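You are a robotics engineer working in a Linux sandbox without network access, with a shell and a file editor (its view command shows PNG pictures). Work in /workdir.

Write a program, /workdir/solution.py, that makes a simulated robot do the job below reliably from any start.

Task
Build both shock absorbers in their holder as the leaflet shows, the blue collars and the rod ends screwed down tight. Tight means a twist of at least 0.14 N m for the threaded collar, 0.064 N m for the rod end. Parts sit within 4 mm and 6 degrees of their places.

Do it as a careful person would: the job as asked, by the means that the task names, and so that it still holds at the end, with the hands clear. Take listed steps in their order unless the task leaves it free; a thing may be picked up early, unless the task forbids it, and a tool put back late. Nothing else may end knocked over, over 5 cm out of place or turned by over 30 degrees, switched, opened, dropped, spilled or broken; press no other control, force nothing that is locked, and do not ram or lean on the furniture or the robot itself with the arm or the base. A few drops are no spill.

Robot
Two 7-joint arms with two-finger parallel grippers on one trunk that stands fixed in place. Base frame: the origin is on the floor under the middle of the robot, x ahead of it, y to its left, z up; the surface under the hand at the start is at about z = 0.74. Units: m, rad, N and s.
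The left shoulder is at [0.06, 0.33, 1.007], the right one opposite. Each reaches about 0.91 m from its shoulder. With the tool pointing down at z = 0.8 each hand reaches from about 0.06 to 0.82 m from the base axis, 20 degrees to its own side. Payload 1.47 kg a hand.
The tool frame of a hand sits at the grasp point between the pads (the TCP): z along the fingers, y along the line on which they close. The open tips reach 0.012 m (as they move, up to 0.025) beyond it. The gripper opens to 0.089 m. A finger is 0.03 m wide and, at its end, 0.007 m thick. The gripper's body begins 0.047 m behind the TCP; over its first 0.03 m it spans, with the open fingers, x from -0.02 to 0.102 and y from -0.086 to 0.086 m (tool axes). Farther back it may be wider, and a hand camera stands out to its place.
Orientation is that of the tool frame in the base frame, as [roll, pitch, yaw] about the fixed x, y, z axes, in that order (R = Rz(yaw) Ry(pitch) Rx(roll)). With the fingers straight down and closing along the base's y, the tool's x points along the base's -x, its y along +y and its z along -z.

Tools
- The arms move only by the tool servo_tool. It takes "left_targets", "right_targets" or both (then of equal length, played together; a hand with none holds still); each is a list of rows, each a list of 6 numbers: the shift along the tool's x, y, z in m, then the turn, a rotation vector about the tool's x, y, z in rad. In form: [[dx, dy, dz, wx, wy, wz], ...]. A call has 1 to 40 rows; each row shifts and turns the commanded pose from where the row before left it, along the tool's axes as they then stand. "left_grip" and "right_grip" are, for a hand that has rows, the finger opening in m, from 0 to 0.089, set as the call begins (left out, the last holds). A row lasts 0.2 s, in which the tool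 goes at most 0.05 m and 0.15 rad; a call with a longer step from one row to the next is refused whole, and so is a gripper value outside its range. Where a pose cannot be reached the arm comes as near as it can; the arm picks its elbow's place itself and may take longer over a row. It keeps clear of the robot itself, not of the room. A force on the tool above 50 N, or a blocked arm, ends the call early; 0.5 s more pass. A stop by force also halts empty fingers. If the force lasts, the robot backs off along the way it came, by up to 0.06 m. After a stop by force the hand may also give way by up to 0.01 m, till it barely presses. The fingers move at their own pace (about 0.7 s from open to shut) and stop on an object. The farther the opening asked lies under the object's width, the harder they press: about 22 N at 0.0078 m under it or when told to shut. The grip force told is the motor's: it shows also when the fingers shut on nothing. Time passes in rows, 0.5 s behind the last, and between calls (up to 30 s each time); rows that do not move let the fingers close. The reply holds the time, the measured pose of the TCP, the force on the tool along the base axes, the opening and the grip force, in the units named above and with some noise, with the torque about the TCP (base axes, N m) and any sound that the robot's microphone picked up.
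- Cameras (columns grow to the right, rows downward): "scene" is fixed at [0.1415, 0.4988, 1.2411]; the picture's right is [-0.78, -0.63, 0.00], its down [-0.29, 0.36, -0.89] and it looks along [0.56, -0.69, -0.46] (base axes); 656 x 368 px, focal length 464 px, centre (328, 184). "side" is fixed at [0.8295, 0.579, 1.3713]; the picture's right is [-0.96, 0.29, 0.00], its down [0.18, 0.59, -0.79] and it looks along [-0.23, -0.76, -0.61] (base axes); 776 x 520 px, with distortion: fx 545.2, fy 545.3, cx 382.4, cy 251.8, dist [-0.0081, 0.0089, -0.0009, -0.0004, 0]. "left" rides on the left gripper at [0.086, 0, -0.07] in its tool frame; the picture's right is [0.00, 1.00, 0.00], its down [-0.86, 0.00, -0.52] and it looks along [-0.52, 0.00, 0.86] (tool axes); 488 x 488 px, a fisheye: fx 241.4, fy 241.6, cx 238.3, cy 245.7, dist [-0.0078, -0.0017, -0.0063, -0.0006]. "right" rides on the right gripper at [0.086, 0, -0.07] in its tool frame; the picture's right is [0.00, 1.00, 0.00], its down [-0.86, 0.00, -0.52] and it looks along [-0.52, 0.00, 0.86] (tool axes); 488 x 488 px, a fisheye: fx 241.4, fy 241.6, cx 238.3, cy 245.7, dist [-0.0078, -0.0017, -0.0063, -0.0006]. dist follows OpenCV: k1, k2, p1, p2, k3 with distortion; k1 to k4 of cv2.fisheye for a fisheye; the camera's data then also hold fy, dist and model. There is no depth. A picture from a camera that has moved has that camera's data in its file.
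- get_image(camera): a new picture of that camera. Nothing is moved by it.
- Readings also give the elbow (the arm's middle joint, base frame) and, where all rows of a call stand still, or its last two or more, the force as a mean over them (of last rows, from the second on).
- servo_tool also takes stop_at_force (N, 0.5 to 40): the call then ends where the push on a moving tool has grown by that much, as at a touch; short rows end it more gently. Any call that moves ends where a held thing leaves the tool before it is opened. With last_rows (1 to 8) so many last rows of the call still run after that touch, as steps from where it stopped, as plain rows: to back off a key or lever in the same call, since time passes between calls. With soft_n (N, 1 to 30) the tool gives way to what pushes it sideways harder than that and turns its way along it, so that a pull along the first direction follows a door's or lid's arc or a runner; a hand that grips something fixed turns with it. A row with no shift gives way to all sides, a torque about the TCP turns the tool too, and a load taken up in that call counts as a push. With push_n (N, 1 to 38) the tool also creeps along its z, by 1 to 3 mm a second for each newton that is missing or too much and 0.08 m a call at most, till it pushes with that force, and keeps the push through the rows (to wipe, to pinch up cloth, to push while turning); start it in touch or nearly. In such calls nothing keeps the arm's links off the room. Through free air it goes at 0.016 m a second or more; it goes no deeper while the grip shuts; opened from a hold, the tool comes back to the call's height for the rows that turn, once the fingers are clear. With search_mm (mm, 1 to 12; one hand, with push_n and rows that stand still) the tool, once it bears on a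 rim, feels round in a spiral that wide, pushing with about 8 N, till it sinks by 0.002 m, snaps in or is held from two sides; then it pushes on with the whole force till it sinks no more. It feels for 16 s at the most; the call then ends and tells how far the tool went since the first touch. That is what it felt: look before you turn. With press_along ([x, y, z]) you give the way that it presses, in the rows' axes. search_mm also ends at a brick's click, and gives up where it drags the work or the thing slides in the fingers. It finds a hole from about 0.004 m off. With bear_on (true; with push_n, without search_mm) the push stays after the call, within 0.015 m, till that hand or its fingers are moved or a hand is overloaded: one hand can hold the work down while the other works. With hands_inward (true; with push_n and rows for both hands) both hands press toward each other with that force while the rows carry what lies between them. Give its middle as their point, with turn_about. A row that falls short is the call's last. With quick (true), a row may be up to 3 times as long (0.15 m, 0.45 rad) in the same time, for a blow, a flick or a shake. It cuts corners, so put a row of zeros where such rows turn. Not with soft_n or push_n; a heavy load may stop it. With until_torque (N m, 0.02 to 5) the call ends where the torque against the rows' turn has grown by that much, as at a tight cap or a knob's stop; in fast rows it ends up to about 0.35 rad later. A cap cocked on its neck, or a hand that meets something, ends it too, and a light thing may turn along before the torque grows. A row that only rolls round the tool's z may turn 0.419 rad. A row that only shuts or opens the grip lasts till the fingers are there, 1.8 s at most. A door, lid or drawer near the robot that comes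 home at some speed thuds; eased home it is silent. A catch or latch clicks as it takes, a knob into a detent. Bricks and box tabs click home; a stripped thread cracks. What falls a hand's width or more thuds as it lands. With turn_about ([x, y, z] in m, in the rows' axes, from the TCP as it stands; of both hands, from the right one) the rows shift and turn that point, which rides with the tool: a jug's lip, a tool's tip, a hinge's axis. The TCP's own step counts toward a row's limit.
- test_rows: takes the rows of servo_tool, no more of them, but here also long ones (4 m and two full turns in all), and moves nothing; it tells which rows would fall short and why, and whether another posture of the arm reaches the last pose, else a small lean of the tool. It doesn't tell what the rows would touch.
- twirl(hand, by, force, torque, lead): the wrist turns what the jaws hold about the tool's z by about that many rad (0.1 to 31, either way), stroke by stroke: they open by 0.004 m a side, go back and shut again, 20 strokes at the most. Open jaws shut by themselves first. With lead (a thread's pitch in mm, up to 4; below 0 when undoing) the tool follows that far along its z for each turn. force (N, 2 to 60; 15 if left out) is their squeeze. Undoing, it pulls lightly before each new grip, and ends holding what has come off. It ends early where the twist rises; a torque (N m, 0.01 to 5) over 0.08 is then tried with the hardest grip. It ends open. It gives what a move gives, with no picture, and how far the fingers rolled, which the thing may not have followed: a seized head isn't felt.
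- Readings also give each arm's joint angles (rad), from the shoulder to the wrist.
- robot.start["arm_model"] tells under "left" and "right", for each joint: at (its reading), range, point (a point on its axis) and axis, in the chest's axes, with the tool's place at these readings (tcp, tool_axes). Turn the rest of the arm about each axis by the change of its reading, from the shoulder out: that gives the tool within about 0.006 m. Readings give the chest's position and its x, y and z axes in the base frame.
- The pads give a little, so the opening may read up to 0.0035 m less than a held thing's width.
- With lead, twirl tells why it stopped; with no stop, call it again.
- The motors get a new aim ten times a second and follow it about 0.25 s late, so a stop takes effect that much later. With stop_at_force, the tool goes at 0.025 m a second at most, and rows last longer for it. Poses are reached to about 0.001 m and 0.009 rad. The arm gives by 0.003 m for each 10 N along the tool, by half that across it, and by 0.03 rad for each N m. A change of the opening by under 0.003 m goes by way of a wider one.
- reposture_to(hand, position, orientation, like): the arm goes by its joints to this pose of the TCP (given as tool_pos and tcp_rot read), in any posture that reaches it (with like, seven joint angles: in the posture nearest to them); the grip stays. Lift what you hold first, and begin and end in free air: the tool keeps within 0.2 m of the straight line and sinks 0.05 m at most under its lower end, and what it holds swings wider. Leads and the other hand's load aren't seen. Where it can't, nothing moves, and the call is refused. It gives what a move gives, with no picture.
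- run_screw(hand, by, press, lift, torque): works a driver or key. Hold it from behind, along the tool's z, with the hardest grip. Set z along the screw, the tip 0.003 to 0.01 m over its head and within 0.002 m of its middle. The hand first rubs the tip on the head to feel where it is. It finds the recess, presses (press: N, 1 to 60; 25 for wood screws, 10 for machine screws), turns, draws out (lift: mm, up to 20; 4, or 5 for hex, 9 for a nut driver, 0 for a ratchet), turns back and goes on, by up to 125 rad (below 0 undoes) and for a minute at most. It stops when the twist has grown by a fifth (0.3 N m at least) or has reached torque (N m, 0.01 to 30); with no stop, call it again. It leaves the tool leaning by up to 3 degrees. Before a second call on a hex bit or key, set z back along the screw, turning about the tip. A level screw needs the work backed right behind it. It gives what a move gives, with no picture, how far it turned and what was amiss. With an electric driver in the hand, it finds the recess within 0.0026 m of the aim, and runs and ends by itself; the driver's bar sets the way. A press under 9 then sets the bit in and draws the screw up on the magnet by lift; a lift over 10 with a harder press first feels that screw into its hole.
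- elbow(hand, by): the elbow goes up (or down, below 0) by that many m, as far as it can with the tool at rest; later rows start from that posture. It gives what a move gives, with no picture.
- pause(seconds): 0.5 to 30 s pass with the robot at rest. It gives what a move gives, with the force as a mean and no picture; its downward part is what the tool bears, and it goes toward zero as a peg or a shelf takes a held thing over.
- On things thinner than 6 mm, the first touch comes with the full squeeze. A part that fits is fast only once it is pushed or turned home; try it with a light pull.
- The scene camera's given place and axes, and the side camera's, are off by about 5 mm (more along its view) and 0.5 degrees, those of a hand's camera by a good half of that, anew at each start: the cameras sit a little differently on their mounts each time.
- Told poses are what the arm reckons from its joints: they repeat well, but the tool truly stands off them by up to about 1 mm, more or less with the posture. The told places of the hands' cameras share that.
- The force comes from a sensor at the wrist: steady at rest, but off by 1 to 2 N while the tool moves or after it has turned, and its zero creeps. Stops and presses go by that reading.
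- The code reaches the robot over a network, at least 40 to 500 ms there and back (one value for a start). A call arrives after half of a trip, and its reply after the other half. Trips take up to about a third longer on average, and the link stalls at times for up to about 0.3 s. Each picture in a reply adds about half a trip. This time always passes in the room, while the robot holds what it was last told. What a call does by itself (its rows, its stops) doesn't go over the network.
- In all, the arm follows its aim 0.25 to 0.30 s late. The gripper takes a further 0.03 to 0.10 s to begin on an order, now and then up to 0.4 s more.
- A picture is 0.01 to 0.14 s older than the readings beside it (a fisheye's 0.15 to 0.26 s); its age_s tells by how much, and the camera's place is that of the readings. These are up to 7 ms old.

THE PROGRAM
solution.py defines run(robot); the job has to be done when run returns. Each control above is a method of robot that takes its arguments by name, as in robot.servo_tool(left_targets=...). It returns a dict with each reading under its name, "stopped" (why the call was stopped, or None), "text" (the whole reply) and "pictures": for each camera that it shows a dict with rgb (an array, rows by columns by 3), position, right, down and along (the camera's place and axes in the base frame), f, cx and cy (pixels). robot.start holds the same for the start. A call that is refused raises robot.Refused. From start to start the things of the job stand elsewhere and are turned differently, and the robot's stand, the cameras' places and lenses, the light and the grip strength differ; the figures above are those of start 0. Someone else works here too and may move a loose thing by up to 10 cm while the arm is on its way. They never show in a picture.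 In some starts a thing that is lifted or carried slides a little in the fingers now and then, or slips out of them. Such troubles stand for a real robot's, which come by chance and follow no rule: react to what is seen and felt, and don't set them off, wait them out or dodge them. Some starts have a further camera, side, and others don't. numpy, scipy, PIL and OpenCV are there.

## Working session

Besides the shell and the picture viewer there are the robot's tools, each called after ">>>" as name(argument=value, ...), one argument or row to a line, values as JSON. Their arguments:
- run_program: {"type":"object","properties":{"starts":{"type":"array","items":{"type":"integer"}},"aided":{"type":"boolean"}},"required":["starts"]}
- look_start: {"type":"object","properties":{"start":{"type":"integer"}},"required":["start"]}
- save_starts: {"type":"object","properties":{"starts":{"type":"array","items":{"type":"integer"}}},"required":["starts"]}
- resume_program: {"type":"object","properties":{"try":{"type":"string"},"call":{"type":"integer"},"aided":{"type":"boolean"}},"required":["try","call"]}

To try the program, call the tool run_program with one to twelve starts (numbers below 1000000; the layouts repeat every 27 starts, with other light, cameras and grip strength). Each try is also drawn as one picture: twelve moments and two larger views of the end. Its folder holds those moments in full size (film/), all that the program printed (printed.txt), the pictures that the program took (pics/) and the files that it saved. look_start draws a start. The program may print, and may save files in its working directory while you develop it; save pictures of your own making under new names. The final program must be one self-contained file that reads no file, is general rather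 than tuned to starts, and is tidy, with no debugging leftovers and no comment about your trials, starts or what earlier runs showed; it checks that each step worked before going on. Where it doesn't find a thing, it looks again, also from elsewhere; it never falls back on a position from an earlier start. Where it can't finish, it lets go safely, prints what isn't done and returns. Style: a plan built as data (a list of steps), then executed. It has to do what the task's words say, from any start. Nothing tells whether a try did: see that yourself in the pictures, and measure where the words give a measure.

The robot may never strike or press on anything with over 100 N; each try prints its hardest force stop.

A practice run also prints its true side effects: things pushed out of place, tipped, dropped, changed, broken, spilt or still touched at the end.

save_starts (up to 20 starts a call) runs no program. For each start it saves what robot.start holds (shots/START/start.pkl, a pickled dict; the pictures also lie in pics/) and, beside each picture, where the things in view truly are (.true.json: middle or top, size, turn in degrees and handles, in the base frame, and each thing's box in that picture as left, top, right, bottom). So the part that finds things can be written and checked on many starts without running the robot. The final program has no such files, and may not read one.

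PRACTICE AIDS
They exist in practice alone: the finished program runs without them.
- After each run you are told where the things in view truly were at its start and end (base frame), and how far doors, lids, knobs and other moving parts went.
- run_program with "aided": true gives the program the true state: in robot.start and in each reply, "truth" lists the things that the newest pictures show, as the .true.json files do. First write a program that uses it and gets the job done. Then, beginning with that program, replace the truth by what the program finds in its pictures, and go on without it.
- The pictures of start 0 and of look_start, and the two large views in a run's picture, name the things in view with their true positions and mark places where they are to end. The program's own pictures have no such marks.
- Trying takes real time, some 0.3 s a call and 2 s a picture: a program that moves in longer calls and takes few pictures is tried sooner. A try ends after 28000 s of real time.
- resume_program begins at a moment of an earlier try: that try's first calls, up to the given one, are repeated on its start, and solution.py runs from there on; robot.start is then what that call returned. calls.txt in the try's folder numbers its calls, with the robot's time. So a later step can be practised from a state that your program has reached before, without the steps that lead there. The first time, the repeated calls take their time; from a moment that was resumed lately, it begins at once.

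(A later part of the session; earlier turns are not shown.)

```bash
cd /workdir && cat src/g_job.py
```

```text
# ---------------------------------------------------------------- getting about and looking

SURVEY = [(-0.17, 0.22, 0.18, -70, 20), (0.0, 0.25, 0.18, 40, 25), (0.10, 0.22, 0.19, 0, 28),
          (0.05, 0.08, 0.16, -30, 25), (-0.03, 0.04, 0.13, -110, 20), (-0.08, 0.03, 0.13, 50, 15),
          (-0.15, 0.06, 0.16, -80, 38)]
FIRST_LOOKS = [(0.52, 0.15), (0.60, 0.05), (0.60, 0.28)]


class Worker:
    """Moves the hands about the bench, keeps track of the parts and picks them up."""

    def __init__(self, robot):
        link = Link(robot)
        self.arms = [Arm(link, hand) for hand in HANDS]
        self.bench = None
        self.stock_known = False

    def other(self, arm):
        return self.arms[arm is self.arms[0]]

    def route(self, arm, joints, goal, width):
        """The least heights from which and to which an arm can swing on its way to the goal, or None."""
        chain, bench = arm.chain, self.bench
        hang = arm.held.kind.grip_at + 5 * MM if arm.held else 0.0
        posts = np.vstack([bench.posts(), [0, 0, TABLE, 2]]) + [0, 0, hang + 0.012, 0.012]
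        heights = hang + np.array([0.06, 0.09, 0.12, 0.15, 0.19, 0.23, 0.28])
        rises = {height: chain.track(joints, [at_least(chain.forward(joints)[0], height)]) for height in heights}
        ends = {height: chain.posture(at_least(goal, height)) for height in heights}
        gap = min(0.0, bench.room(arm, joints, width, posts[:0]) - 4 * MM)
        for up, down in sorted(product(heights, heights), key=np.linalg.norm):
            descent = ends[down] is not None and rises[up] and chain.track(ends[down], [goal])
            if (descent and all(bench.room(arm, one[-1], width, posts[:0]) > gap for one in (rises[up], descent))
                    and all(bench.room(arm, one, width, posts) > gap for one in chain.sweep(rises[up][-1], ends[down]))):
                return up, down
        return None

    def travel(self, arm, goal, opening=None):
        """Goes up, swings across and comes down to the goal; if need be, by way of the arm's perch."""
        width = max(arm.opening, opening or 0)
        for stop in (goal, arm.perch, goal):
            heights = self.route(arm, arm.joints, stop, width)
            if heights:
                arm.rise(heights[0])
                arm.swing(at_least(stop, heights[1]))
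            if heights and stop is goal:
                if opening is not None or arm.aim[2, 3] > goal[2, 3] + 2 * MM:
                    arm.move(goal, grip=opening)
                return
        raise Trouble(f"the {arm.hand} hand has no clear way")

    def park(self, arm):
        if not arm.parked:
            self.travel(arm, arm.parking)

    def visit(self, arm, goal, opening=None):
        self.park(self.other(arm))
        self.travel(arm, goal, opening)

    def tour(self, arm):
        """Takes views in which a hand overlooks its half of the bench and sees the holder from all sides."""
        posts, views = self.bench.posts(finished=self.stock_known), []
        for x, y, height, azimuth, lean in SURVEY:
            for rise in (0.0, 0.04, 0.08):
                pose = self.bench.holder @ frame([x, y * arm.side, height + rise],
                                                 attitude(azimuth * arm.side * DEG, lean * DEG))
                joints = arm.chain.posture(pose)
                if joints is not None and self.bench.room(arm, joints, arm.opening, posts) > 0.015:
                    self.visit(arm, pose, 0.0 if arm.opening > 0.01 and not arm.held else None)
                    views.append(arm.look())
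                    break
        return views

    def find_holder(self):
        for arm in self.arms:
            arm.rise(0.26)
            arm.swing(arm.parking)
            arm.grip(0.0)
        for (x, y), arm in product(FIRST_LOOKS, self.arms[::-1]):
            arm.swing(frame([x, y * arm.side, 1.01], attitude(0.0, 25 * DEG)))
            holder = find_holder(arm.look())
            if holder is not None:
                return holder
            arm.swing(arm.parking)
        raise Trouble("the holder was not found")

    def survey(self):
        """Finds the holder, the leaflet, the parts and the clutter, and calibrates the hand cameras.

        Until the leaflet is found, it is taken to be nearer and wider than it is.
        """
        holder = self.find_holder()
        self.bench = Bench(holder, holder @ frame(0.135 * X), LEAFLET_HALF + 0.1)
        seen = {arm: self.tour(arm) for arm in self.arms[::-1]}
        views = sum(seen.values(), [])
        holder = calibrate(seen, holder)
        self.bench = Bench(holder, find_leaflet(views, holder))
        layers = top_view(views, 0.01)
        for kind in KINDS:
            self.bench.find(views, layers, kind, 2, anywhere=False)
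        self.bench.note_clutter(layers)
        self.stock_known = True

    def missing(self):
        """The kinds of which a part is neither on the table, nor in a hand, nor built in."""
        known = [thing.kind for thing in self.bench.things + [arm.held for arm in self.arms if arm.held]]
        known += [kind for shock in self.bench.shocks.values() for kind in shock.parts]
        return [kind for kind in KINDS if known.count(kind) < 2]

    def search(self):
        """Looks for missing parts with the hand that worked last, then with the other one."""
        views = []
        for arm in sorted(self.arms, key=lambda arm: arm.parked):
            if self.missing():
                views += self.tour(arm)
                layers = top_view(views, 0.01)
                for kind in self.missing():
                    self.bench.find(views, layers, kind, 1, anywhere=True)

    def lose(self, thing, why):
        """Forgets where a part is, so that it will be searched for."""
        self.bench.things.remove(thing)
        raise Trouble(f"the {thing.kind.name} {why}")

    def sight(self, arm, thing):
        """Looks at a part anew. Returns whether it is where it was thought to be."""
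        kind, before, views = thing.kind, thing.pose, [arm.look()]
        spot = (before @ inverse(thing.lie))[:3, 3]
        if kind is BUMP and thing.strayed and thing.upright:
            seen = identify(views, kind, spot)
            if seen.score > SURE and not seen.upright:
                thing.pose, thing.lie = seen.pose, seen.lie
                raise Trouble(f"the {kind.name} lies on its side")
        if thing.round_from_above:
            doubt = freedom([4 * MM * X, 4 * MM * Y])
            share, pose = fit(views, drums_outline(kind.face), before, doubt)
            if kind is CUP and thing.strayed:
                under_share, under_pose = fit(views, drums_outline(CUP_UNDERSIDE), before, doubt)
                thing.inverted = under_share > max(0.55, 0.85 * share)
                share, pose = (1.0, under_pose) if thing.inverted else (share, pose)
            if share > 0.6:
                thing.pose = pose
                return apart(pose[:3, 3], before[:3, 3]) < 5 * MM
        seen = locate(views, kind, thing.lie, spot)
        unmoved = apart(seen.middle, thing.middle) < 5 * MM
        toppled = not thing.upright and kind is not BODY
        if seen.score < 0.85 * SURE or toppled and apart(seen.middle, thing.middle) > 8 * MM:
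            self.lose(thing, "is no longer where it was")
        if toppled:
            return True
        spin = rotvec(seen.pose[:3, :3] @ before[:3, :3].T)[2]
        spin = spin if kind is BODY else 0.0 if thing.round_from_above else wrapped(spin, np.pi) / 2
        thing.pose = shifted(swung(before, thing.middle, spin * Z), seen.middle - thing.middle)
        return unmoved and abs(spin) < 20 * DEG

    def reach_for(self, thing, arms, grasps):
        """Brings open fingers round a part, after a close look. Returns the arm and by how much it stopped short."""
        opening = jaw_opening(thing.kind, grasps)
        for _ in range(4):
            choice = self.bench.best_grip(arms, thing, grasps)
            if choice is None:
                raise Trouble(f"there is no room to grip the {thing.kind.name}")
            arm, pose = choice
            hold = inverse(thing.pose) @ pose
            top = max(post[2] for post in posts_of(thing.kind.drums, thing.pose))
            depth = top - apply(pose, hand_points(round(opening / MM)))[:, 2].min()
            self.visit(arm, shifted(pose, (depth + 0.022) * Z), opening)
            if self.sight(arm, thing):
                pose = thing.pose @ hold
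                arm.move(shifted(pose, (depth + 0.008) * Z))
                arm.glide(pose, stride=4 * MM, stop_at_force=4)
                return arm, arm.pose[2, 3] - pose[2, 3]
        return self.lose(thing, "does not keep still")

    def pick(self, thing, arms, grasps):
        """Picks a part up from the table. Returns the arm that holds it."""
        kind = thing.kind
        arm, short = self.reach_for(thing, arms, grasps)
        if short > 5.5 * MM:
            if thing.round_from_above:
                tips = apply(arm.pose, [[0, side * (arm.opening / 2 + 4 * MM), 0.02] for side in (1, -1)])
                self.bench.clutter += [[*tip, 3 * MM] for tip in tips]
            self.lose(thing, "has something beside it that stops the fingers")
        arm.grip(0.0)
        if not kind.narrowest < arm.opening < (kind.height + 3 * MM if grasps is end_grasps else kind.widest):
            arm.grip(jaw_opening(kind, grasps))
            self.lose(thing, "was missed by the fingers")
        self.bench.things.remove(thing)
        arm.held = replace(thing, pose=inverse(arm.pose) @ thing.pose)
        arm.held.pose[1, 3] -= arm.held.middle[1]
        if grasps is side_grasps and arm.held.pose[2, 2] > 0:
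            arm.held.pose = arm.held.pose @ end_over_end(kind)
        if grasps is side_grasps:
            arm.held.lie = UPRIGHT
        if grasps is working_grasps and short > kind.height / 4:
            raise Trouble(f"the fingers hold the {kind.name} too high up")
        return arm

    def put(self, arm, pose):
        """Lowers the held part toward a pose of the tool until it rests, and lets go."""
        self.visit(arm, shifted(pose, 0.025 * Z))
        arm.feel(-0.031 * Z, 3, stride=2 * MM)
        arm.release()

    def set_down(self, arm):
        """Puts the held part on a free spot from which it can go on. Returns it."""
        bench, held, kind = self.bench, arm.held, arm.held.kind
        fitters = self.fitters(kind, *bench.shocks.values())
        grasps = working_grasps if held.lie is UPRIGHT else side_grasps
        for spot in bench.free_spots(held, arm.pose[:3, 3])[:60]:
            if bench.crowds_holder(Thing(kind, frame(spot))):
                continue
            poses = [frame(spot, turn(yaw * Z)) @ held.lie @ inverse(held.pose) for yaw in ALL_ROUND]
            choice = bench.best_pose([arm], poses, min(arm.opening + JAW_PLAY, 0.089), bench.posts())
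            thing = choice and replace(held, pose=choice[1] @ held.pose)
            if thing and bench.best_grip(fitters, thing, grasps, finished=True):
                self.put(*choice)
                bench.things.append(thing)
                return thing
        raise Trouble(f"there is no free spot for the {kind.name}")

    def lay_back(self, arm):
        """Lays a body that is held by its cap on the rest at that arm's side, where it will be searched for."""
        rest = max((pose for pose, size in self.bench.plates if size is REST), key=lambda pose: arm.side * pose[1, 3])
        self.put(arm, rest @ ON_REST @ inverse(arm.held.pose))

    def fitters(self, kind, *shocks):
        """The arms that reach all these shocks with a part."""
        hold = working_grasps(Thing(kind, UPRIGHT))[0]

        def reaches(arm, shock):
            poses = [shock.at(kind.seat, yaw) @ hold for yaw in ALL_ROUND[::3]]
            return any(all(arm.chain.posture(one) is not None for one in (pose, at_least(pose, 0.22))) for pose in poses)
        return [arm for arm in self.arms if all(reaches(arm, shock) for shock in shocks)]

    def way_to_move(self, thing, without=()):
        """The best sort of grasp for carrying for which there is room round a part, or None."""
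        sorts = [carrying_grasps] if thing.upright else [side_grasps, top_grasps]
        if not thing.upright and thing.kind.height > thing.kind.width:
            sorts.append(end_grasps)
        for sort in sorts if thing.kind is not BODY else ():
            if self.bench.best_grip(self.arms, thing, sort, without=without):
                return sort
        return None

    def move_into_the_open(self, thing):
        return self.set_down(self.pick(thing, self.arms, self.way_to_move(thing)))

    def nearest(self, kind, shock):
        """The loose part of a kind that lies farthest to the shock's side."""
        self.search()
        if not self.bench.loose(kind):
            raise Trouble(f"no {kind.name} was found")
        return max(self.bench.loose(kind), key=lambda thing: thing.middle @ (shock.foot - self.bench.holder[:3, 3]))

    def blockers(self, thing, arms):
        """The fewest neighbours without which a part could be gripped; none if they are not to blame."""
        def free(without):
            return self.bench.best_grip(arms, thing, without=without) or self.way_to_move(thing, without)

        def distance(one):
            return apart(one.middle, thing.pose[:3, 3])

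        around = {one for one in self.bench.things if one is not thing and distance(one) < 0.16}
        if not free(around):
            return []
        for one in sorted(around, key=distance, reverse=True):
            if free(around - {one}):
                around.remove(one)
        return sorted(around, key=distance)

    def free_up(self, thing, arms):
        """Moves a part, or those that shut it in, until it can be gripped for its shock. Returns the part."""
        for _ in range(5):
            ready = self.bench.best_grip(arms, thing)
            if (self.bench.may_lean(thing) or not ready) and self.way_to_move(thing):
                thing = self.move_into_the_open(thing)
                continue
            blocker = None if ready else next(filter(self.way_to_move, self.blockers(thing, arms)), None)
            if blocker is None:
                break
            self.move_into_the_open(blocker)
        return thing

    def fetch(self, kind, shock, arms):
        """Picks up the part that lies on a shock's side. Returns the arm that holds it."""
        return self.pick(self.free_up(self.nearest(kind, shock), arms), arms, working_grasps)

    def awkward(self, thing):
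        """Whether a part crowds the holder or would be shut in by the shocks, and can be moved now."""
        bench = self.bench
        behind = bench.holder[0, 3] - 0.05 < thing.middle[0] and apart(thing.middle, bench.holder[:3, 3]) < 0.25
        shut_in = behind and not bench.best_grip(self.fitters(thing.kind, *bench.shocks.values()), thing, finished=True)
        return (shut_in or bench.crowds_holder(thing)) and self.way_to_move(thing)

    def make_room(self):
        self.search()
        for thing in 2 * self.bench.things:
            if thing.kind is not BODY and thing in self.bench.things and self.awkward(thing):
                self.move_into_the_open(thing)

    def recover(self):
        """Lifts the hands clear after a mishap and puts a held part back on the table."""
        for arm in self.arms:
            if not arm.held and arm.reading("finger_force") > 5:
                arm.release()
            if arm.pose[2, 3] < TABLE + 0.19:
                arm.glide(at_least(arm.aim, 0.2), stride=0.01)
        for arm in self.arms:
            if arm.held and arm.held.kind is not BODY:
                self.set_down(arm)
            elif arm.held and arm.opening > (CAP.radius + TUBE.radius) * MM:
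                self.lay_back(arm)

    def clear_hands(self):
        """Lowers whatever is still held until it rests, lets go and takes the hands away."""
        for arm in self.arms:
            if arm.held:
                arm.feel((TABLE - arm.pose[2, 3]) * Z, 4, stride=4 * MM)
                arm.release()
        for arm in self.arms if self.bench else ():
            self.park(arm)
```

```bash
cd /workdir && cat src/h_build.py
```

```text
# ---------------------------------------------------------------- building

TUBE_GRASPS = {"left": grasp(BODY, 3 * DEG, 40 * DEG), "right": grasp(BODY, -30 * DEG, 40 * DEG)}
COLLAR_PITCH, COLLAR_TRAVEL, COLLAR_TWIST = 1.5 * MM, 4.3 * MM, 0.14
ROD_END_PITCH, ROD_END_TRAVEL, ROD_END_TWIST = 1.0 * MM, 6.0 * MM, 0.064


class Builder(Worker):
    """The steps of the leaflet."""

    def measure_hold(self, arm, view):
        """Corrects how the part is thought to sit in the fingers. Returns whether it was seen well."""
        kind, guess, across = arm.held.kind, view.tool @ arm.held.pose, view.tool[:3, 1]
        along = guess[:3, 2]
        ahead = np.cross(across, along)
        shifts, turns = [0.6 * MM * across, 2 * MM * ahead], []
        if kind in (BODY, SPRING):
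            turns.append(3 * DEG * across)
        if kind is BODY:
            shifts.append(1.5 * MM * along)
            turns += [1.5 * DEG * ahead, (13 if arm.held.strayed else 0.3) * DEG * along]
        pads = (inverse(arm.held.pose) @ [0, 0, 0.02, 1])[2] * along
        share, seen = fit([view], drums_outline(kind.face), guess, freedom(shifts, turns, about=pads))
        if share > 0.45:
            arm.held.pose = inverse(view.tool) @ seen
        return share > 0.45

    def meeting_place(self, giver, take):
        """A pose for the held body in the air, where both hands reach it from their own sides."""
        give, taker = inverse(giver.held.pose), self.other(giver)
        down, across = unit(take[:3, 2] + give[:3, 2]), unit(take[:3, 2] - give[:3, 2]) * giver.side
        for yaw, tilt, y in product((0, 15, -15), (20, 10, 30, 0), (0.04, -0.02)):
            meeting = frame([self.bench.holder[0, 3] - 0.17, y, TABLE + 0.18],
                            turn(yaw * DEG * Z) @ turn(tilt * DEG * Y) @ [np.cross(down, across), across, -down])
            if all(self.route(arm, arm.chain.posture(arm.perch), meeting @ hold, 0.05)
                   for arm, hold in ((giver, give), (taker, take), (taker, take @ frame(-0.08 * Z)))):
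                return meeting
        raise Trouble("the hands cannot meet")

    def hand_over(self, giver, take):
        """Passes a body to the other hand, which takes it in the given grasp."""
        taker = self.other(giver)
        for _ in range(3):
            meeting = self.meeting_place(giver, take)
            self.visit(giver, meeting @ inverse(giver.held.pose))
            self.measure_hold(giver, giver.look())
            if angle_between(meeting, giver.load) < 7 * DEG:
                break
        self.travel(taker, giver.load @ take @ frame(-0.08 * Z), 0.05)
        taker.move(giver.load @ take @ frame(-0.03 * Z))
        giver.check_hold()
        share, seen = fit([taker.look()], drums_outline(BODY.face), giver.load,
                          freedom(2 * MM * giver.load[:3, :2].T, DEG * giver.load[:3, :2].T))
        body = seen if share > 0.4 else giver.load
        taker.move(body @ take @ frame(-0.026 * Z))
        taker.glide(body @ take, stride=5 * MM, stop_at_force=5)
        taker.grip(0.0)
        taken = BODY.narrowest < taker.opening < (2 * CAP.radius + 2) * MM
        keeper, leaver = (taker, giver) if taken else (giver, taker)
        keeper.held = replace(giver.held, pose=inverse(keeper.pose) @ body)
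        leaver.held = None
        leaver.grip(0.05)
        leaver.move(leaver.aim @ frame(-0.08 * Z))
        self.park(leaver)
        if not taken:
            raise Trouble("the other hand missed the body")

    def stand_body(self, hand):
        """Stands a body in a socket, its eye in the slot.

        The nut shows how it is turned only to a sixth of a turn, so one that did not go in is taken anew, turned by that.
        """
        shock, yaw = self.bench.shocks[hand], heading(self.bench.holder[:3, 0])
        helper = self.arms[HANDS.index(hand)]
        arm = self.other(helper)
        if arm.held:
            roll = 60 * DEG * arm.side if arm.held.strayed else 0.0
            arm.held = replace(arm.held, pose=arm.held.pose @ frame(rotation=turn(roll * Z)), strayed=True)
            self.hand_over(arm, cap_grasp(0.0))
        if not helper.held:
            self.fetch(BODY, shock, [helper])
        self.hand_over(helper, TUBE_GRASPS[arm.hand])
        self.visit(arm, shock.at(0.045, yaw) @ inverse(arm.held.pose))
        for _ in range(2):
            self.measure_hold(arm, arm.look())
            arm.move(shock.at(0.03, yaw) @ inverse(arm.held.pose), stride=5 * MM)
            for _ in islice(arm.nudges(shock.foot, 1.7 * MM), 7):
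                touched = arm.feel(-0.032 * Z, 5, stride=2 * MM)
                if touched and arm.load[2, 3] < TABLE + BODY.seat + 8 * MM:
                    arm.feel(-0.008 * Z, 10, stride=MM)
                if touched and arm.load[2, 3] < TABLE + BODY.seat + 4.5 * MM:
                    return self.leave_in_place(arm, shock, BODY)
            arm.move(shifted(arm.aim, 0.025 * Z), stride=5 * MM)
        raise Trouble("the body did not go into its socket")

    def leave_in_place(self, arm, shock, kind):
        shock.parts.append(kind)
        arm.release()
        arm.rise(0.18)

    def line_up(self, arm, shock, tool_pose):
        """Sees the rod's tip and the held part in one picture, and brings the part over the tip."""
        kind = arm.held.kind
        axes = (tool_pose @ arm.held.pose)[:3, :3]
        behind = -(kind.width / 2 + 0.01) * level(heading(tool_pose[:3, 0]))
        self.visit(arm, frame(shock.foot + behind + 0.153 * Z, axes) @ inverse(arm.held.pose))
        view = arm.look()
        if not self.measure_hold(arm, view):
            raise Trouble(f"the {kind.name} sits badly in the fingers")
        share, body = fit([view], drums_outline([ROD_TIP]), shock.at(BODY.seat), freedom([1.5 * MM * X, 1.5 * MM * Y]))
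        shock.fitter, shock.rod = arm, np.r_[body[:2, 3], TABLE] if share > 0.6 else shock.foot
        arm.move(*[frame(shock.rod + height * Z, axes) @ inverse(arm.held.pose) for height in (0.153, 0.145)])

    def lower(self, arm, height, stride):
        """Lowers the held part till it touches, or its foot is at a height. Returns the height that it got to."""
        arm.feel((TABLE + height - arm.load[2, 3]) * Z, 3, stride)
        return arm.load[2, 3] - TABLE

    def centre_on_nut(self, arm, shock):
        """Lowers a ring round the rod and sees it and the nut side by side. Returns where the tube's axis is."""
        self.lower(arm, arm.held.kind.entry + 9 * MM, 5 * MM)
        view = arm.look()
        self.measure_hold(arm, view)
        guess = frame(shock.rod + BODY.seat * Z, self.bench.holder[:3, :3])
        share, body = fit([view], drums_outline([NUT_FACE]), guess, freedom([MM * X, MM * Y], [5 * DEG * Z]))
        return body[:3, 3] if share > 0.6 else shock.rod

    def guide_down(self, arm, shock):
        """Feels the held part on to the shock and lowers it to its seat."""
        kind = arm.held.kind
        for axis in arm.nudges(self.centre_on_nut(arm, shock) if kind.entry < 0.13 else shock.rod, 1.05 * MM):
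            if self.lower(arm, kind.entry - 9 * MM, 1.3 * MM) < kind.entry - 7 * MM:
                break
        else:
            raise Trouble(f"the {kind.name} did not go on")
        for nudge in MM * SEARCH_PATTERN[1:]:
            if self.lower(arm, kind.seat - 6 * MM, 2.5 * MM) < kind.seat + 3 * MM:
                return
            arm.move(shifted(arm.aim, np.r_[(axis + nudge - arm.load[:3, 3])[:2], 2 * MM]))
        raise Trouble(f"the {kind.name} did not go down")

    def fell_into_place(self, arm, kind, seated):
        """Feels whether a part that slipped on the shock has come to its seat, after a squeeze that may free it."""
        for height in (kind.entry - kind.seat - 2 * MM, 2 * MM):
            arm.grip(jaw_opening(kind))
            if arm.glide(shifted(seated, height * Z), stride=4 * MM, stop_at_force=4):
                return False
            arm.grip(kind.narrowest - 2 * MM)
        return arm.opening > kind.narrowest

    def slide_on(self, kind, hand):
        """Takes a part over the rod and down to its seat."""
        shock = self.bench.shocks[hand]
        arm = self.fetch(kind, shock, self.fitters(kind, shock))
        poses = [shock.at(kind.seat, yaw) @ inverse(arm.held.pose) for yaw in ALL_ROUND]
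        choice = self.bench.best_pose([arm], poses, jaw_opening(kind), self.bench.posts_around(shock))
        if choice is None:
            raise Trouble(f"there is no room to fit the {kind.name}")
        self.line_up(arm, shock, choice[1])
        try:
            self.guide_down(arm, shock)
        except Trouble:
            if arm.held or not self.fell_into_place(arm, kind, choice[1]):
                raise
        self.leave_in_place(arm, shock, kind)

    def stroke_poses(self, shock):
        """The arm that can turn farthest round a collar, and its azimuths at the start and the end."""
        posts = self.bench.posts_around(shock)
        poses = [shock.at(COLLAR.seat) @ grasp(COLLAR, azimuth, 40 * DEG) for azimuth in ALL_ROUND]
        arcs = []
        for arm in self.arms:
            free = [self.bench.merit(arm, pose, jaw_opening(COLLAR), posts) > 1.9 for pose in poses]
            arcs += [(arm, *ALL_ROUND[run][[-1, 0]]) for run in ndimage.find_objects(ndimage.label(free)[0])]
        arcs = [arc for arc in arcs if arc[1] - arc[2] > 20 * DEG]
        if not arcs:
            raise Trouble("there is no room to turn the collar")
        return max(arcs, key=lambda arc: arc[1] - arc[2])

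    def tighten_collar(self, hand):
        """Turns the collar down stroke by stroke, until it stands against more than the twist asked for."""
        shock = self.bench.shocks[hand]
        arm, start, end = self.stroke_poses(shock)
        seat, sunk, snug, opening = shock.at(COLLAR.seat), 0.0, False, COLLAR.width + 7 * MM

        def pose(angle):
            depth = min(sunk + COLLAR_PITCH * angle / (2 * np.pi), COLLAR_TRAVEL - 0.7 * MM)
            return shifted(seat, -depth * Z) @ grasp(COLLAR, start - angle, 40 * DEG)

        def arc(begin, finish, step):
            return [pose(angle) for angle in np.linspace(begin, finish, int(abs(finish - begin) / step) + 2)[1:]]

        def twist():
            return arm.torque(shock.foot)[2]

        self.visit(arm, at_least(pose(0), 0.18), opening)
        arm.move(shifted(pose(0), 0.015 * Z))
        arm.glide(pose(0), stride=3 * MM, stop_at_force=5)
        for _ in range(int(6 * np.pi / (start - end)) + 14):
            free = arm.force
            arm.grip(COLLAR.width - 1.5 * MM)
            across = arm.aim[:3, 1]
            seat = shifted(seat, np.clip((arm.force - free) @ across, -3, 3) * 0.3 * MM * across)
            hardest = relaxed = twist()
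            if snug:
                for angle in np.arange(4, 25, 2.5) * DEG:
                    arm.glide(pose(angle), rest=2, grip=0.0)
                    hardest = max(hardest, twist())
                    if hardest - relaxed > 1.5 * COLLAR_TWIST:
                        break
            stopped = not snug and arm.glide(*arc(0, start - end, 0.1), grip=0.0, until_torque=1.2 * COLLAR_TWIST)
            span = arm.opening
            arm.grip(opening)
            if not -2 * MM < span - COLLAR.width < 3 * MM:
                raise Trouble("the fingers missed the collar")
            if hardest - (relaxed + twist()) / 2 > 1.25 * COLLAR_TWIST:
                arm.rise(0.18)
                return
            turned = wrapped(start - heading(arm.aim[:3, 0]))
            sunk, snug = sunk + COLLAR_PITCH * turned / (2 * np.pi), stopped and turned < 45 * DEG
            arm.move(*arc(turned, 0, 0.135))
        raise Trouble("the collar did not get tight")

    def holds_fast(self, arm):
        """Whether the held rod end resists being swayed to and fro."""
        middle, torques = arm.aim, []
        for side in (1, -1):
            arm.glide(middle @ frame(2 * MM * side * Y), stride=MM, rest=3)
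            torques.append(arm.torque(middle[:3, 3]))
        arm.glide(middle)
        return abs((torques[0] - torques[1]) @ middle[:3, 0]) > 0.08

    def start_rod_end(self, hand):
        """Sets a rod end on the rod and turns it until the thread has caught."""
        shock = self.bench.shocks[hand]
        arm = self.fetch(ROD_END, shock, self.fitters(ROD_END, shock))
        ahead = heading(shock.foot - arm.chain.shoulder)
        self.line_up(arm, shock, frame(shock.foot, attitude(ahead + 100 * DEG, 0.0)))
        for axis in arm.nudges(shock.rod, 1.2 * MM):
            if self.lower(arm, 0.132, 0.8 * MM) > 0.134:
                helix = [shifted(swung(arm.aim, axis, -angle * Z), -ROD_END_PITCH * angle / (2 * np.pi) * Z)
                         for angle in np.linspace(0, 220 * DEG, 29)]
                arm.move(*helix[1:])
                if self.holds_fast(arm):
                    shock.parts.append(ROD_END)
                    return arm.release()
                arm.move(*helix[::-1])
        raise Trouble("the rod end's thread did not catch")

    def tighten_rod_end(self, hand):
        """Twirls the rod end down turn by turn, until the twist is well over what is asked for."""
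        shock = self.bench.shocks[hand]
        if ROD_END not in shock.parts:
            self.start_rod_end(hand)
        arm, rises, tight = shock.fitter, 0, False
        place = shock.rod + (ROD_END.seat - ROD_END_TRAVEL / 2) * Z + grasp(ROD_END, 0.0, 0.0)[:3, 3]
        for turns in range(1, 11):
            arm.move(frame(place, attitude(heading(arm.aim[:3, 0]), 0.0)), stride=5 * MM)
            rises = rises + 1 if arm.twirl(2 * np.pi, ROD_END_PITCH, 1.5 * ROD_END_TWIST) else 0
            tight = rises >= (1 if turns * ROD_END_PITCH > 0.8 * ROD_END_TRAVEL else 2)
            if tight:
                break
        else:
            arm.grip(0.0)
            if arm.opening < ROD_END.width / 2:
                shock.parts.remove(ROD_END)
        arm.grip(jaw_opening(ROD_END))
        arm.rise(0.21)
        if not tight:
            raise Trouble("the rod end did not get tight")


# ---------------------------------------------------------------- the plan

@dataclass
class Step:
    title: str
    action: callable
    arguments: tuple = ()
    attempts: int = 6


def make_plan():
    plan = [Step("look over the bench", Builder.survey, attempts=3), Step("make room", Builder.make_room)]
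    plan += [Step(f"stand the {side} body", Builder.stand_body, (side,), attempts=8) for side in HANDS[::-1]]
    for side in HANDS:
        plan += [Step(f"fit the {side} collar", Builder.slide_on, (COLLAR, side)),
                 Step(f"tighten the {side} collar", Builder.tighten_collar, (side,), attempts=3)]
    plan += [Step(f"fit the {side} {kind.name}", Builder.slide_on, (kind, side))
             for kind in (SPACER, BUMP, SPRING, CUP) for side in HANDS]
    for side in HANDS:
        plan += [Step(f"start the {side} rod end", Builder.start_rod_end, (side,)),
                 Step(f"tighten the {side} rod end", Builder.tighten_rod_end, (side,), attempts=3)]
    return plan + [Step("take the hands away", Builder.clear_hands)]


def carry_out(builder, step):
    """Tries a step until it works. Returns whether it did."""
    for attempt in range(step.attempts):
        try:
            if attempt:
                builder.recover()
            step.action(builder, *step.arguments)
            return True
        except (Trouble, ValueError) as trouble:
            print(f"{step.title}: {trouble}")
    return False


def run(robot):
    builder = Builder(robot)
    plan = make_plan()
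    for index, step in enumerate(plan):
        if not carry_out(builder, step):
            for last in (Step("put down what is held", Builder.recover, attempts=2), plan[-1]):
                carry_out(builder, last)
            print(f"Not done: {step.title}, and the {len(plan) - index - 1} steps after it.")
            return
    print("Both shock absorbers are built.")
```

```bash
cd /workdir && cat src/e_arm.py src/f_bench.py
```

```text
# ---------------------------------------------------------------- the hand's shape

SEEN_BOXES = 9
LINK_RADIUS, ELBOW_BULGE, WRIST_BULGE = 0.055, 0.075, 0.02


def hand_boxes(opening):
    """Boxes (x, y and z spans, tool axes) that cover the hand; its camera sees the first ones."""
    half, tip = opening / 2, tip_reach(opening)
    finger = [((-0.015, 0.015), (half, half + 0.007), (tip - 0.012, tip)),
              ((-0.015, 0.015), (half, half + 0.014), (tip - 0.040, tip - 0.012)),
              ((-0.014, 0.014), (half, half + 0.022), (-0.047, tip - 0.040)),
              ((-0.007, 0.007), (half + 0.02, 0.057 + 0.66 * half), (-0.07, tip - 0.052))]
    mirrored = [(x, (-y[1], -y[0]), z) for x, y, z in finger]
    return finger + mirrored + [((-0.024, 0.031), (-0.053, 0.053), (-0.082, -0.047)),
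                                ((-0.038, 0.038), (-0.055, 0.055), (-0.200, -0.082)),
                                ((-0.056, -0.03), (-0.018, 0.018), (-0.122, -0.082)),
                                ((0.072, 0.112), (-0.016, 0.016), (-0.100, -0.064))]


def box_points(box, spacing):
    """Points on the faces of a box."""
    axes = [np.linspace(low, high, int(np.ceil((high - low) / spacing)) + 1) for low, high in box]
    grid = np.stack(np.meshgrid(*axes, indexing="ij"), -1)
    face = np.ones(grid.shape[:3], bool)
    face[1:-1, 1:-1, 1:-1] = False
    return grid[face]


@lru_cache(maxsize=None)
def hand_points(opening_mm):
    boxes = hand_boxes(opening_mm * MM)
    return np.concatenate([box_points(box, 0.005 if box[2][1] > 0 else 0.012) for box in boxes])


# ---------------------------------------------------------------- the arms

LEVERS = np.array([0.7, 0.7, 0.5, 0.5, 0.3, 0.3, 0.12])
SEARCH_PATTERN = np.vstack([np.zeros(3), CIRCLE[::8], CIRCLE[4::8], 3 ** 0.5 * CIRCLE[2::4]])


class Chain:
    """Kinematics of one arm."""

    def __init__(self, start, hand):
        model = start["arm_model"][hand]
        chest = frame(start["chest position"], np.transpose(start["chest axes"]))
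        self.home = np.array(model["at"])
        self.low, self.high = np.array(model["range"]).T
        self.points = apply(chest, model["point"])
        self.axes = unit(np.array(model["axis"]) @ chest[:3, :3].T)
        self.tool = chest @ frame(model["tcp"], Rotation.from_matrix(np.transpose(model["tool_axes"])).as_matrix())
        self.cross = np.cross(np.eye(3), self.axes[:, None])
        self.shoulder = self.points[0]

    def forward(self, joints):
        """The tool's pose and each joint's point and axis."""
        change = (joints - self.home)[:, None, None]
        turns = np.eye(3) + np.sin(change) * self.cross + (1 - np.cos(change)) * self.cross @ self.cross
        rotation, shift = np.eye(3), np.zeros(3)
        points, axes = np.empty((7, 3)), np.empty((7, 3))
        for i in range(7):
            points[i], axes[i] = rotation @ self.points[i] + shift, rotation @ self.axes[i]
            rotation = rotation @ turns[i]
            shift = points[i] - rotation @ self.points[i]
        return frame(shift, rotation) @ self.tool, points, axes

    def follow(self, joints, goal, rounds=8, shoulder_turn=None):
        """The joints that reach the goal by the least change, or else with the first one as given; or None."""
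        for i in range(rounds):
            pose, points, axes = self.forward(joints)
            error = np.r_[goal[:3, 3] - pose[:3, 3], 0.3 * rotvec(goal[:3, :3] @ pose[:3, :3].T)]
            slopes = np.r_[np.cross(axes, pose[:3, 3] - points).T, 0.3 * axes.T]
            wish = np.zeros(7)
            if shoulder_turn is not None and i < 0.7 * rounds:
                wish[0] = 1.6 * (shoulder_turn - joints[0])
            step = wish + slopes.T @ np.linalg.solve(slopes @ slopes.T + 1e-4 * np.eye(6), error - slopes @ wish)
            if np.linalg.norm(error) < 0.3 * MM and np.abs(step).max() < 0.01:
                return joints
            joints = np.clip(joints + step / max(1, np.abs(step).max() / 0.4), self.low + 0.08, self.high - 0.08)
        return None

    def posture(self, goal):
        """Joints for the goal with the elbow up and tucked in and the wrist well bent, or None."""
        wrist = apply(goal, -0.247 * Z) - self.shoulder
        if not 0.25 < np.linalg.norm(wrist) < 0.725:
            return None
        side, sense = np.sign(self.shoulder[1]), np.sign(self.axes[0, 2])
        tuck = side * np.clip(0.15 + side * heading(wrist), 0, 0.18) * ramp(np.hypot(*wrist[:2]), 0.36, 0.48)
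        joints = np.array([sense * heading(wrist), 0.2, 0, 1.6, 0, 1.2, 0])
        pose, _, axes = self.forward(joints)
        roll = np.arctan2(np.cross(pose[:3, 1], goal[:3, 1]) @ axes[6], pose[:3, 1] @ goal[:3, 1])
        joints[6] = np.clip(roll, -2.9, 2.9)
        joints = self.follow(joints, goal, rounds=40, shoulder_turn=joints[0] - sense * tuck)
        if joints is None or not 0.5 < joints[3] < 2.7 or joints[5] < 0.3 or abs(joints[4]) > 1.9:
            return None
        return joints if abs(joints[6]) < 2.85 else None

    def track(self, joints, way):
        """The joints along straight lines through the poses, as the arm follows them, or None."""
        course, start = [joints], self.forward(joints)[0]
        for end in way:
            for pose in between(start, end, 0.03, 0.15):
                course.append(self.follow(course[-1], pose))
                if course[-1] is None:
                    return None
            start = end
        return course

    def sweep(self, start, end):
        """Joints at even steps from one posture to another."""
        return np.linspace(start, end, int(np.abs((end - start) * LEVERS).max() / 0.025) + 3)[1:]


class Link:
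    """Calls to the robot, and its latest readings."""

    def __init__(self, robot):
        self.robot = robot
        self.readings = dict(robot.start)

    def __call__(self, control, **arguments):
        try:
            reply = getattr(self.robot, control)(**arguments)
        except self.robot.Refused as refusal:
            raise Trouble(f"{control} was refused: {refusal}") from refusal
        self.readings.update(reply)
        return reply


class Arm:
    """One arm with its gripper and camera.

    aim is the pose that it was last told to take; held is the part in its fingers, posed in tool axes.
    """

    def __init__(self, link, hand):
        self.link, self.hand = link, hand
        self.side = 1 if hand == "left" else -1
        self.chain = Chain(link.readings, hand)
        self.aim = self.pose
        self.mount = np.zeros(6)
        self.balance = 150 / np.percentile(link.readings["pictures"][hand]["rgb"], 85, axis=(0, 1))
        self.held = None
        self.parking = frame([0.38, 0.36 * self.side, 1.02], attitude(0.0, 0.0))
        self.perch = frame([0.47, 0.2 * self.side, 1.06], attitude(0.0, 0.0))

    def reading(self, name):
        return np.array(self.link.readings[f"{self.hand}_{name}"], float)

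    @property
    def pose(self):
        return frame(self.reading("tool_pos"), Rotation.from_euler("xyz", self.reading("tcp_rot")).as_matrix())

    @property
    def joints(self):
        return self.reading("joint angles")

    @property
    def opening(self):
        return float(self.reading("gripper_width"))

    @property
    def force(self):
        return self.reading("wrist_force")

    def torque(self, about):
        return self.reading("wrist_torque") + np.cross(self.pose[:3, 3] - about, self.force)

    @property
    def lag(self):
        return np.linalg.norm((self.pose - self.aim)[:3, 3])

    @property
    def parked(self):
        return np.abs(self.pose - self.parking).max() < 0.03

    def row_to(self, pose):
        """Advances the aim to the pose by one row, rounded as the robot rounds it."""
        step = inverse(self.aim) @ pose
        row = np.r_[step[:3, 3], rotvec(step[:3, :3])].round(4)
        self.aim = self.aim @ frame(row[:3], turn(row[3:]))
        return row.tolist()

    def glide(self, *way, stride=0.015, sweep=0.14, grip=None, rest=0, **options):
        """Goes through the poses in straight lines. Returns why it was stopped, or None."""
        poses, joints = [self.aim], self.joints
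        for goal in way:
            for pose in between(poses[-1], goal, stride, sweep):
                after = self.chain.follow(joints, pose)
                after = joints if after is None else after
                poses += between(poses[-1], pose, stride, sweep, max(1, np.abs(after - joints).max() / 0.15))
                joints = after
        poses += [poses[-1]] * rest
        if grip is not None:
            options[f"{self.hand}_grip"] = float(np.clip(grip, 0, 0.089))
        for begin in range(0, len(poses) - 1, 40):
            batch = poses[begin:begin + 41]
            rows = [self.row_to(pose) for pose in batch[1:]]
            stopped = self.link("servo_tool", **{f"{self.hand}_targets": rows}, **options)["stopped"]
            if stopped and "measured one" in stopped:
                self.aim = self.pose
            elif stopped:
                line = unit(batch[-1][:3, 3] - batch[0][:3, 3])
                self.aim = shifted(self.aim, line * (line @ (self.pose - self.aim)[:3, 3]))
            if self.lag > 10 * MM or angle_between(self.aim, self.pose) > 0.03:
                self.aim = self.pose
            self.check_hold()
            if stopped:
                return stopped
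        return None

    def check_hold(self):
        if self.held and self.opening < self.held.kind.narrowest:
            name, self.held = self.held.kind.name, None
            raise Trouble(f"the {name} has slipped out of the {self.hand} hand")

    def move(self, *way, **options):
        """Like glide, through air that ought to be free."""
        stopped = self.glide(*way, **options)
        if not stopped and 1.5 * MM < self.lag < 10 * MM:
            self.aim = self.pose
            stopped = self.glide(way[-1])
        if stopped or np.linalg.norm((self.pose - way[-1])[:3, 3]) > 5 * MM:
            raise Trouble(f"the {self.hand} hand did not get there: {stopped or 'it fell short'}")

    def feel(self, by, force, stride=1.5 * MM):
        """Shifts until something pushes back. Returns whether something did."""
        return bool(self.glide(shifted(self.aim, by), stride=stride, stop_at_force=force))

    def grip(self, opening):
        self.glide(grip=opening, rest=1)

    def release(self):
        self.held = None
        self.grip(self.opening + 12 * MM)

    @property
    def load(self):
        """The pose of the held part."""
        return self.pose @ self.held.pose

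    def nudges(self, axis, spacing):
        """Brings the held part over an axis and then, time after time, over points around it."""
        foot = (self.load + self.aim @ self.held.pose)[:3, 3] / 2
        start = shifted(self.aim, np.r_[(axis - foot)[:2], 0])
        for nudge in spacing * SEARCH_PATTERN:
            self.move(at_least(self.aim, start[2, 3] - TABLE), shifted(start, nudge), stride=5 * MM)
            yield axis + nudge

    def rise(self, height):
        if self.aim[2, 3] < TABLE + height - 2 * MM:
            self.move(at_least(self.aim, height))

    def swing(self, goal, joints=None, splits=3):
        """Goes to the goal by the joints, ending in its usual posture. A wide swing is made in halves."""
        joints = self.chain.posture(goal) if joints is None else joints
        angles = Rotation.from_matrix(goal[:3, :3]).as_euler("xyz")
        try:
            stopped = self.link("reposture_to", hand=self.hand, position=goal[:3, 3].tolist(),
                                orientation=angles.tolist(), like=joints.tolist())["stopped"]
        except Trouble:
            if not splits:
                raise
            halfway = (self.joints + joints) / 2
            self.swing(self.chain.forward(halfway)[0], halfway, splits - 1)
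            self.swing(goal, joints, splits - 1)
            return
        self.aim = self.pose if stopped else goal
        self.check_hold()
        if stopped:
            raise Trouble(f"the {self.hand} arm was stopped: {stopped}")

    def twirl(self, angle, pitch, torque):
        """Screws on what is between the fingers. Returns whether the twist rose to the torque."""
        stopped = self.link("twirl", hand=self.hand, by=angle, lead=pitch / MM, torque=torque)["stopped"]
        self.aim = self.pose
        return "torque asked for" in (stopped or "")

    def look(self):
        picture = self.link("get_image", camera=self.hand)["pictures"][self.hand]
        return View(picture, self.pose, self.mount, self.balance, self.opening)


# ---------------------------------------------------------------- what stands where

KINDS = (BODY, SPRING, COLLAR, SPACER, BUMP, CUP, ROD_END)
ALL_ROUND = np.arange(-180, 180, 5) * DEG
WALL_Y, OTHER_KIT_Y = -0.44, 0.39
JAW_PLAY = 13 * MM
GOOD_MERIT = 2.8


@dataclass(eq=False)
class Shock:
    """A socket of the holder, the parts in place there, the arm that came last and where it saw the rod."""
    foot: np.ndarray
    parts: list = field(default_factory=list)
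    fitter: Arm = None
    rod: np.ndarray = None

    def at(self, height, yaw=0.0):
        return frame(self.foot + height * Z, turn(yaw * Z))


def posts_of(drums, pose):
    """Upright cylinders (x, y, top, radius) that cover the drums."""
    posts = []
    for drum in drums:
        place = pose @ drum.place
        slant = np.hypot(*place[:2, 2])
        heights = np.linspace(drum.foot, drum.top, 2 + int(slant * (drum.top - drum.foot) / 8))
        posts += [[*(point + slant * drum.radius * MM * Z), drum.radius * MM]
                  for point in apply(place, heights[:, None] * MM * Z)]
    return posts


def footprint(posts, margin):
    """The cells of the table that lie under the posts or within a margin of them."""
    mask = np.zeros(CELLS.shape[:2], np.uint8)
    for *point, radius in posts:
        cv2.circle(mask, np.int32(np.rint((point - CELLS[0, 0])[1::-1] / CELL)), round((radius + margin) / CELL), 1, -1)
    return mask > 0


def grasp(kind, azimuth, lean):
    """The tool's pose on a part, with the lowest corners of the pads just past its axis."""
    ahead = min(15 * MM, 1.2 * MM / np.tan(lean + 1e-6) + 3 * MM * (kind.height > 0.05))
    axes = attitude(azimuth, lean)
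    return frame(kind.grip_at * Z - ahead * level(azimuth) - axes @ [-0.015, 0, tip_reach(kind.width)], axes)


def cap_grasp(lean):
    """The tool's pose on the cap of a lying body, short of its rest."""
    axes = attitude(0.0, lean)
    corner = np.array([25, 0, -9.5 + 6 * np.sin(lean)]) * MM
    return inverse(lying(0, 0)) @ frame(corner - axes @ [0.015, 0, tip_reach(2 * CAP.radius * MM)], axes)


def end_over_end(kind):
    return frame(kind.height * Z, turn(np.pi * X))


def side_grasps(thing):
    """The grasps on a part that lies on its side, leaning so far that it can be stood up."""
    kind, grasps = thing.kind, []
    for lean in np.array([53, 60]) * DEG:
        axes = attitude(np.pi, lean)
        under_axis = min(kind.width / 2 - 1.5 * MM, 0.027 * np.cos(lean)) / np.cos(lean)
        along = max(kind.grip_at, min(MM + (0.03 - under_axis) * np.sin(lean), kind.height - 8 * MM))
        grasps.append(frame(along * Z - axes @ [0.015 - under_axis, 0, tip_reach(kind.width)], axes))
    return grasps + [end_over_end(kind) @ one for one in grasps if kind not in (CUP, ROD_END)]


def top_grasps(thing):
    """The grasps on a part that lies on its side, in which it can only be laid down elsewhere."""
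    prone = replace(thing.kind, grip_at=max(MM, thing.kind.width / 2 - 9 * MM))
    return [inverse(thing.lie) @ grasp(prone, azimuth, lean * DEG) for azimuth in (0, np.pi) for lean in (0, 20, 40)]


def end_grasps(thing):
    """Like top_grasps, but from end to end of a long part."""
    prone = replace(thing.kind, width=thing.kind.height, grip_at=2 * MM)
    return [inverse(thing.lie) @ frame(aside * thing.kind.width * Y) @ grasp(prone, azimuth * DEG, lean * DEG)
            for azimuth in (90, -90) for lean, aside in ((0, -0.3), (0, 0.3), (20, 0), (40, 0))]


def working_grasps(thing):
    """The grasps in which a part can go on from the table to its shock."""
    kind = thing.kind
    if kind is BODY:
        return [cap_grasp(lean * DEG) for lean in (0, 8, 16, 30)]
    if kind is ROD_END:
        return [grasp(kind, azimuth * DEG, 0.0) for azimuth in (90, -90) if thing.upright]
    return [grasp(kind, azimuth, 40 * DEG) for azimuth in ALL_ROUND if thing.upright]


def carrying_grasps(thing):
    """The grasps in which an upright part can be moved about on the table."""
    grasps = [grasp(thing.kind, azimuth, lean * DEG) for lean in (0, 20, 40, 52) for azimuth in ALL_ROUND]
    if thing.kind is ROD_END:
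        grasps += [shifted(one, 0.019 * Z) for one in grasps[:len(ALL_ROUND)]]
    return grasps


def jaw_opening(kind, grasps=working_grasps):
    return JAW_PLAY + (kind.height if grasps is end_grasps else max(2 * drum.radius * MM for drum in kind.drums))


class Bench:
    """The work place: the holder, the loose parts and whatever else the hands must keep off."""

    def __init__(self, holder, leaflet, leaflet_half=LEAFLET_HALF):
        self.holder, self.leaflet, self.leaflet_half = holder, leaflet, leaflet_half
        self.shocks = {hand: Shock(np.r_[apply(holder, side * SOCKET_OFFSET * Y)[:2], TABLE])
                       for hand, side in zip(HANDS, (1, -1))}
        self.things = []
        self.clutter = []
        self.plates = [(holder, PLATE)]
        self.x, self.y, _ = np.moveaxis(apply(inverse(holder), CELLS), 2, 0)

    def loose(self, kind):
        return [thing for thing in self.things if thing.kind is kind]

    def off_leaflet(self, margin):
        """The cells that lie before the leaflet, or beside it by more than a margin."""
        x, y, _ = np.moveaxis(apply(inverse(self.leaflet), CELLS), 2, 0)
        return (x < 0) | (np.abs(y) > self.leaflet_half + margin)

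    def ground(self, point):
        """The place under a point: on the table, on the holder's plate or on that of a rest."""
        heights = [size[2] for pose, size in self.plates if (np.abs(apply(inverse(pose), point)) < size / 2)[:2].all()]
        return np.array([*point[:2], TABLE + max(heights, default=0)])

    def ledges(self, ground):
        """Posts for those plates that rise above the ground."""
        return [[*point, 5 * MM] for pose, size in self.plates if TABLE + size[2] > ground + MM
                for point in apply(pose, box_points([*np.outer(size[:2] / 2 - 5 * MM, (-1, 1)), size[[2, 2]]], 0.01))]

    def may_lean(self, thing):
        """Whether a part has strayed so near to something that it may not be level."""
        posts = np.vstack([self.posts([thing]), *self.ledges(TABLE)])
        return thing.strayed and (apart(posts.T, thing.middle) - posts[:, 3]).min() < thing.kind.width / 2 + 2 * MM

    def posts(self, without=(), finished=False):
        """Cylinders that cover everything on the table, now or with both shocks finished."""
        posts = list(self.clutter)
        for thing in self.things:
            posts += posts_of(thing.kind.drums, thing.pose) if thing not in without else []
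        for shock in self.shocks.values():
            posts += posts_of([SOCKET], shock.at(0))
            for kind in KINDS if finished else shock.parts:
                posts += posts_of(kind.drums, shock.at(kind.seat))
        return np.array(posts)

    def posts_around(self, shock):
        posts = self.posts()
        return posts[apart(posts.T, shock.foot) > MM]

    def find(self, views, layers, kind, count, anywhere):
        """Notes the best parts of a kind that the views show where nothing else is known to be.

        How a bump stop rests shows only in a close look.
        """
        zone = (self.y > WALL_Y) & (np.abs(self.x) < 0.35) & ~footprint(self.posts(), 3 * MM)
        zone &= self.off_leaflet(0.01) & (anywhere | (self.y < OTHER_KIT_Y))
        toppled = anywhere and kind is not BUMP
        found = [identify(views, kind, spot) if toppled else locate(views, kind, kind.lies[0], spot)
                 for spot in map(self.ground, likely_spots(layers[kind.tone] * zone, kind, 3 * count))]
        wanted = len(self.things) + count
        for thing in sorted(found, key=lambda thing: -thing.score):
            new = all(apart(thing.middle, other.middle) > 0.9 * kind.width for other in self.loose(kind))
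            if new and len(self.things) < wanted and convinces(views, thing):
                self.things.append(replace(thing, strayed=anywhere))

    def note_clutter(self, layers):
        """Notes the bodies' rests, and all that stands out from the table and is not a part."""
        odd = np.max([layer for tone, layer in layers.items() if tone != "plate"], 0) > 0.6
        odd &= (np.abs(self.x) > PLATE[0] / 2 + 0.01) | (np.abs(self.y) > PLATE[1] / 2 + 0.01)
        odd &= (self.y > WALL_Y + 0.02) & self.off_leaflet(0.04)
        blobs, _ = ndimage.label(ndimage.binary_opening(odd, iterations=2))
        odd = (blobs > 0) & ~np.isin(blobs, blobs[footprint(self.posts(), 0)])
        self.clutter = [[*(cell + 0.02 * Z), 4 * MM] for cell in CELLS[::3, ::3][odd[::3, ::3]]]
        for body in self.loose(BODY):
            rest = body.pose @ inverse(ON_REST)
            self.plates.append((rest, REST))
            self.clutter += [[*point, 3.5 * MM] for point in apply(rest, MM * np.array(REST_POSTS))]

    def room(self, arm, joints, opening, posts):
        """The least gap between an arm with its hand and the posts, the leaflet or the wall."""
        pose, points, axes = arm.chain.forward(joints)
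        spine = [points[3] - ELBOW_BULGE * axes[3], points[4] - WRIST_BULGE * axes[5],
                 points[5] + WRIST_BULGE * axes[5], points[6], apply(pose, -0.2 * Z)]
        links = np.linspace(spine[:-1], spine[1:], 5).reshape(-1, 3)
        gaps = []
        for balls, radius in ((apply(pose, hand_points(round(opening / MM))), 0.0), (links, LINK_RADIUS)):
            off_wall = apply(inverse(self.holder), balls)[:, 1] - WALL_Y - 0.006
            local = apply(inverse(self.leaflet), balls)
            off_leaflet = np.maximum(local @ np.cross(LEAFLET_SLOPE, Y), np.abs(local[:, 1]) - self.leaflet_half - MM)
            near = posts[cdist(posts[:, :2], balls[::-9, :2]).min(1) < posts[:, 3] + 0.05 + 2 * radius]
            low = balls[balls[:, 2] < near[:, 2].max(initial=0) + radius + 0.03]
            off_posts = np.maximum(cdist(low[:, :2], near[:, :2]) - near[:, 3], low[:, 2:] - near[:, 2])
            gaps.append(min(off_posts.min(initial=1), off_wall.min(), off_leaflet.min()) - radius)
        return min(gaps)

    def merit(self, arm, pose, opening, posts):
        """How well an arm can come down to a pose and work there; 0 if it can't."""
        low = arm.chain.posture(pose)
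        high = None if low is None else arm.chain.posture(at_least(pose, 0.185))
        room = 0 if high is None else min(self.room(arm, low, opening, posts), self.room(arm, high, opening, posts[:0]))
        if room < 1.5 * MM or arm.side * pose[1, 3] < -0.25:
            return 0.0
        return 2 * min(room / 0.012, 1) ** 0.5 + min(low[5], high[5], 0.6) + 0.5 * min(high[3], 1.4)

    def best_pose(self, arms, poses, opening, posts):
        """The arm and the pose with the most merit, or None. Of many poses, every third is tried first."""
        best = [0.0]
        for some in (poses[::3], poses[1::3] + poses[2::3]) if len(poses) > 9 else [poses]:
            options = [(self.merit(arm, pose, opening, posts), arm, pose) for arm in arms for pose in some]
            best = max([best, *options], key=first)
            if best[0] > GOOD_MERIT:
                break
        return best[1:] or None

    def best_grip(self, arms, thing, grasps=working_grasps, finished=False, without=()):
        posts = np.vstack([self.posts([thing, *without], finished), *self.ledges(self.ground(thing.middle)[2])])
        poses = [thing.pose @ one for one in grasps(thing)]
        return self.best_pose(arms, poses, jaw_opening(thing.kind, grasps), posts)

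    def crowds_holder(self, thing):
        """Whether a part stands where the hands have to work on the shocks."""
        reach = {SPRING: 0.13, ROD_END: 0.06}.get(thing.kind, 0.0)
        return any(apart(thing.middle, shock.foot) < reach for shock in self.shocks.values())

    def free_spots(self, held, near):
        """Open places for a held part on the table before the holder, the roomy and near ones first."""
        spots = apply(self.holder, list(product(np.arange(-0.26, -0.07, 0.02), np.arange(-0.28, 0.29, 0.02), [0])))
        spots[:, 2], kind = TABLE, held.kind
        posts = np.vstack([self.posts(), [*near[:2], TABLE, 0.01],
                           *[[*pose[:3, 3], REST[0] / 2] for pose, _ in self.plates],
                           *[[*thing.pose[:3, 3], kind.height] for thing in self.things if not thing.upright]])
        room = (cdist(spots[:, :2], posts[:, :2]) - posts[:, 3] - 0.3 * (posts[:, 2] - TABLE)).min(1)
        order = np.argsort(0.03 * apart(spots.T, near) - np.minimum(room, 0.045 + 0.5 * kind.height))
        return spots[order][room[order] > (0.022 if held.lie is UPRIGHT else 0.01 + kind.height / 2)]
```

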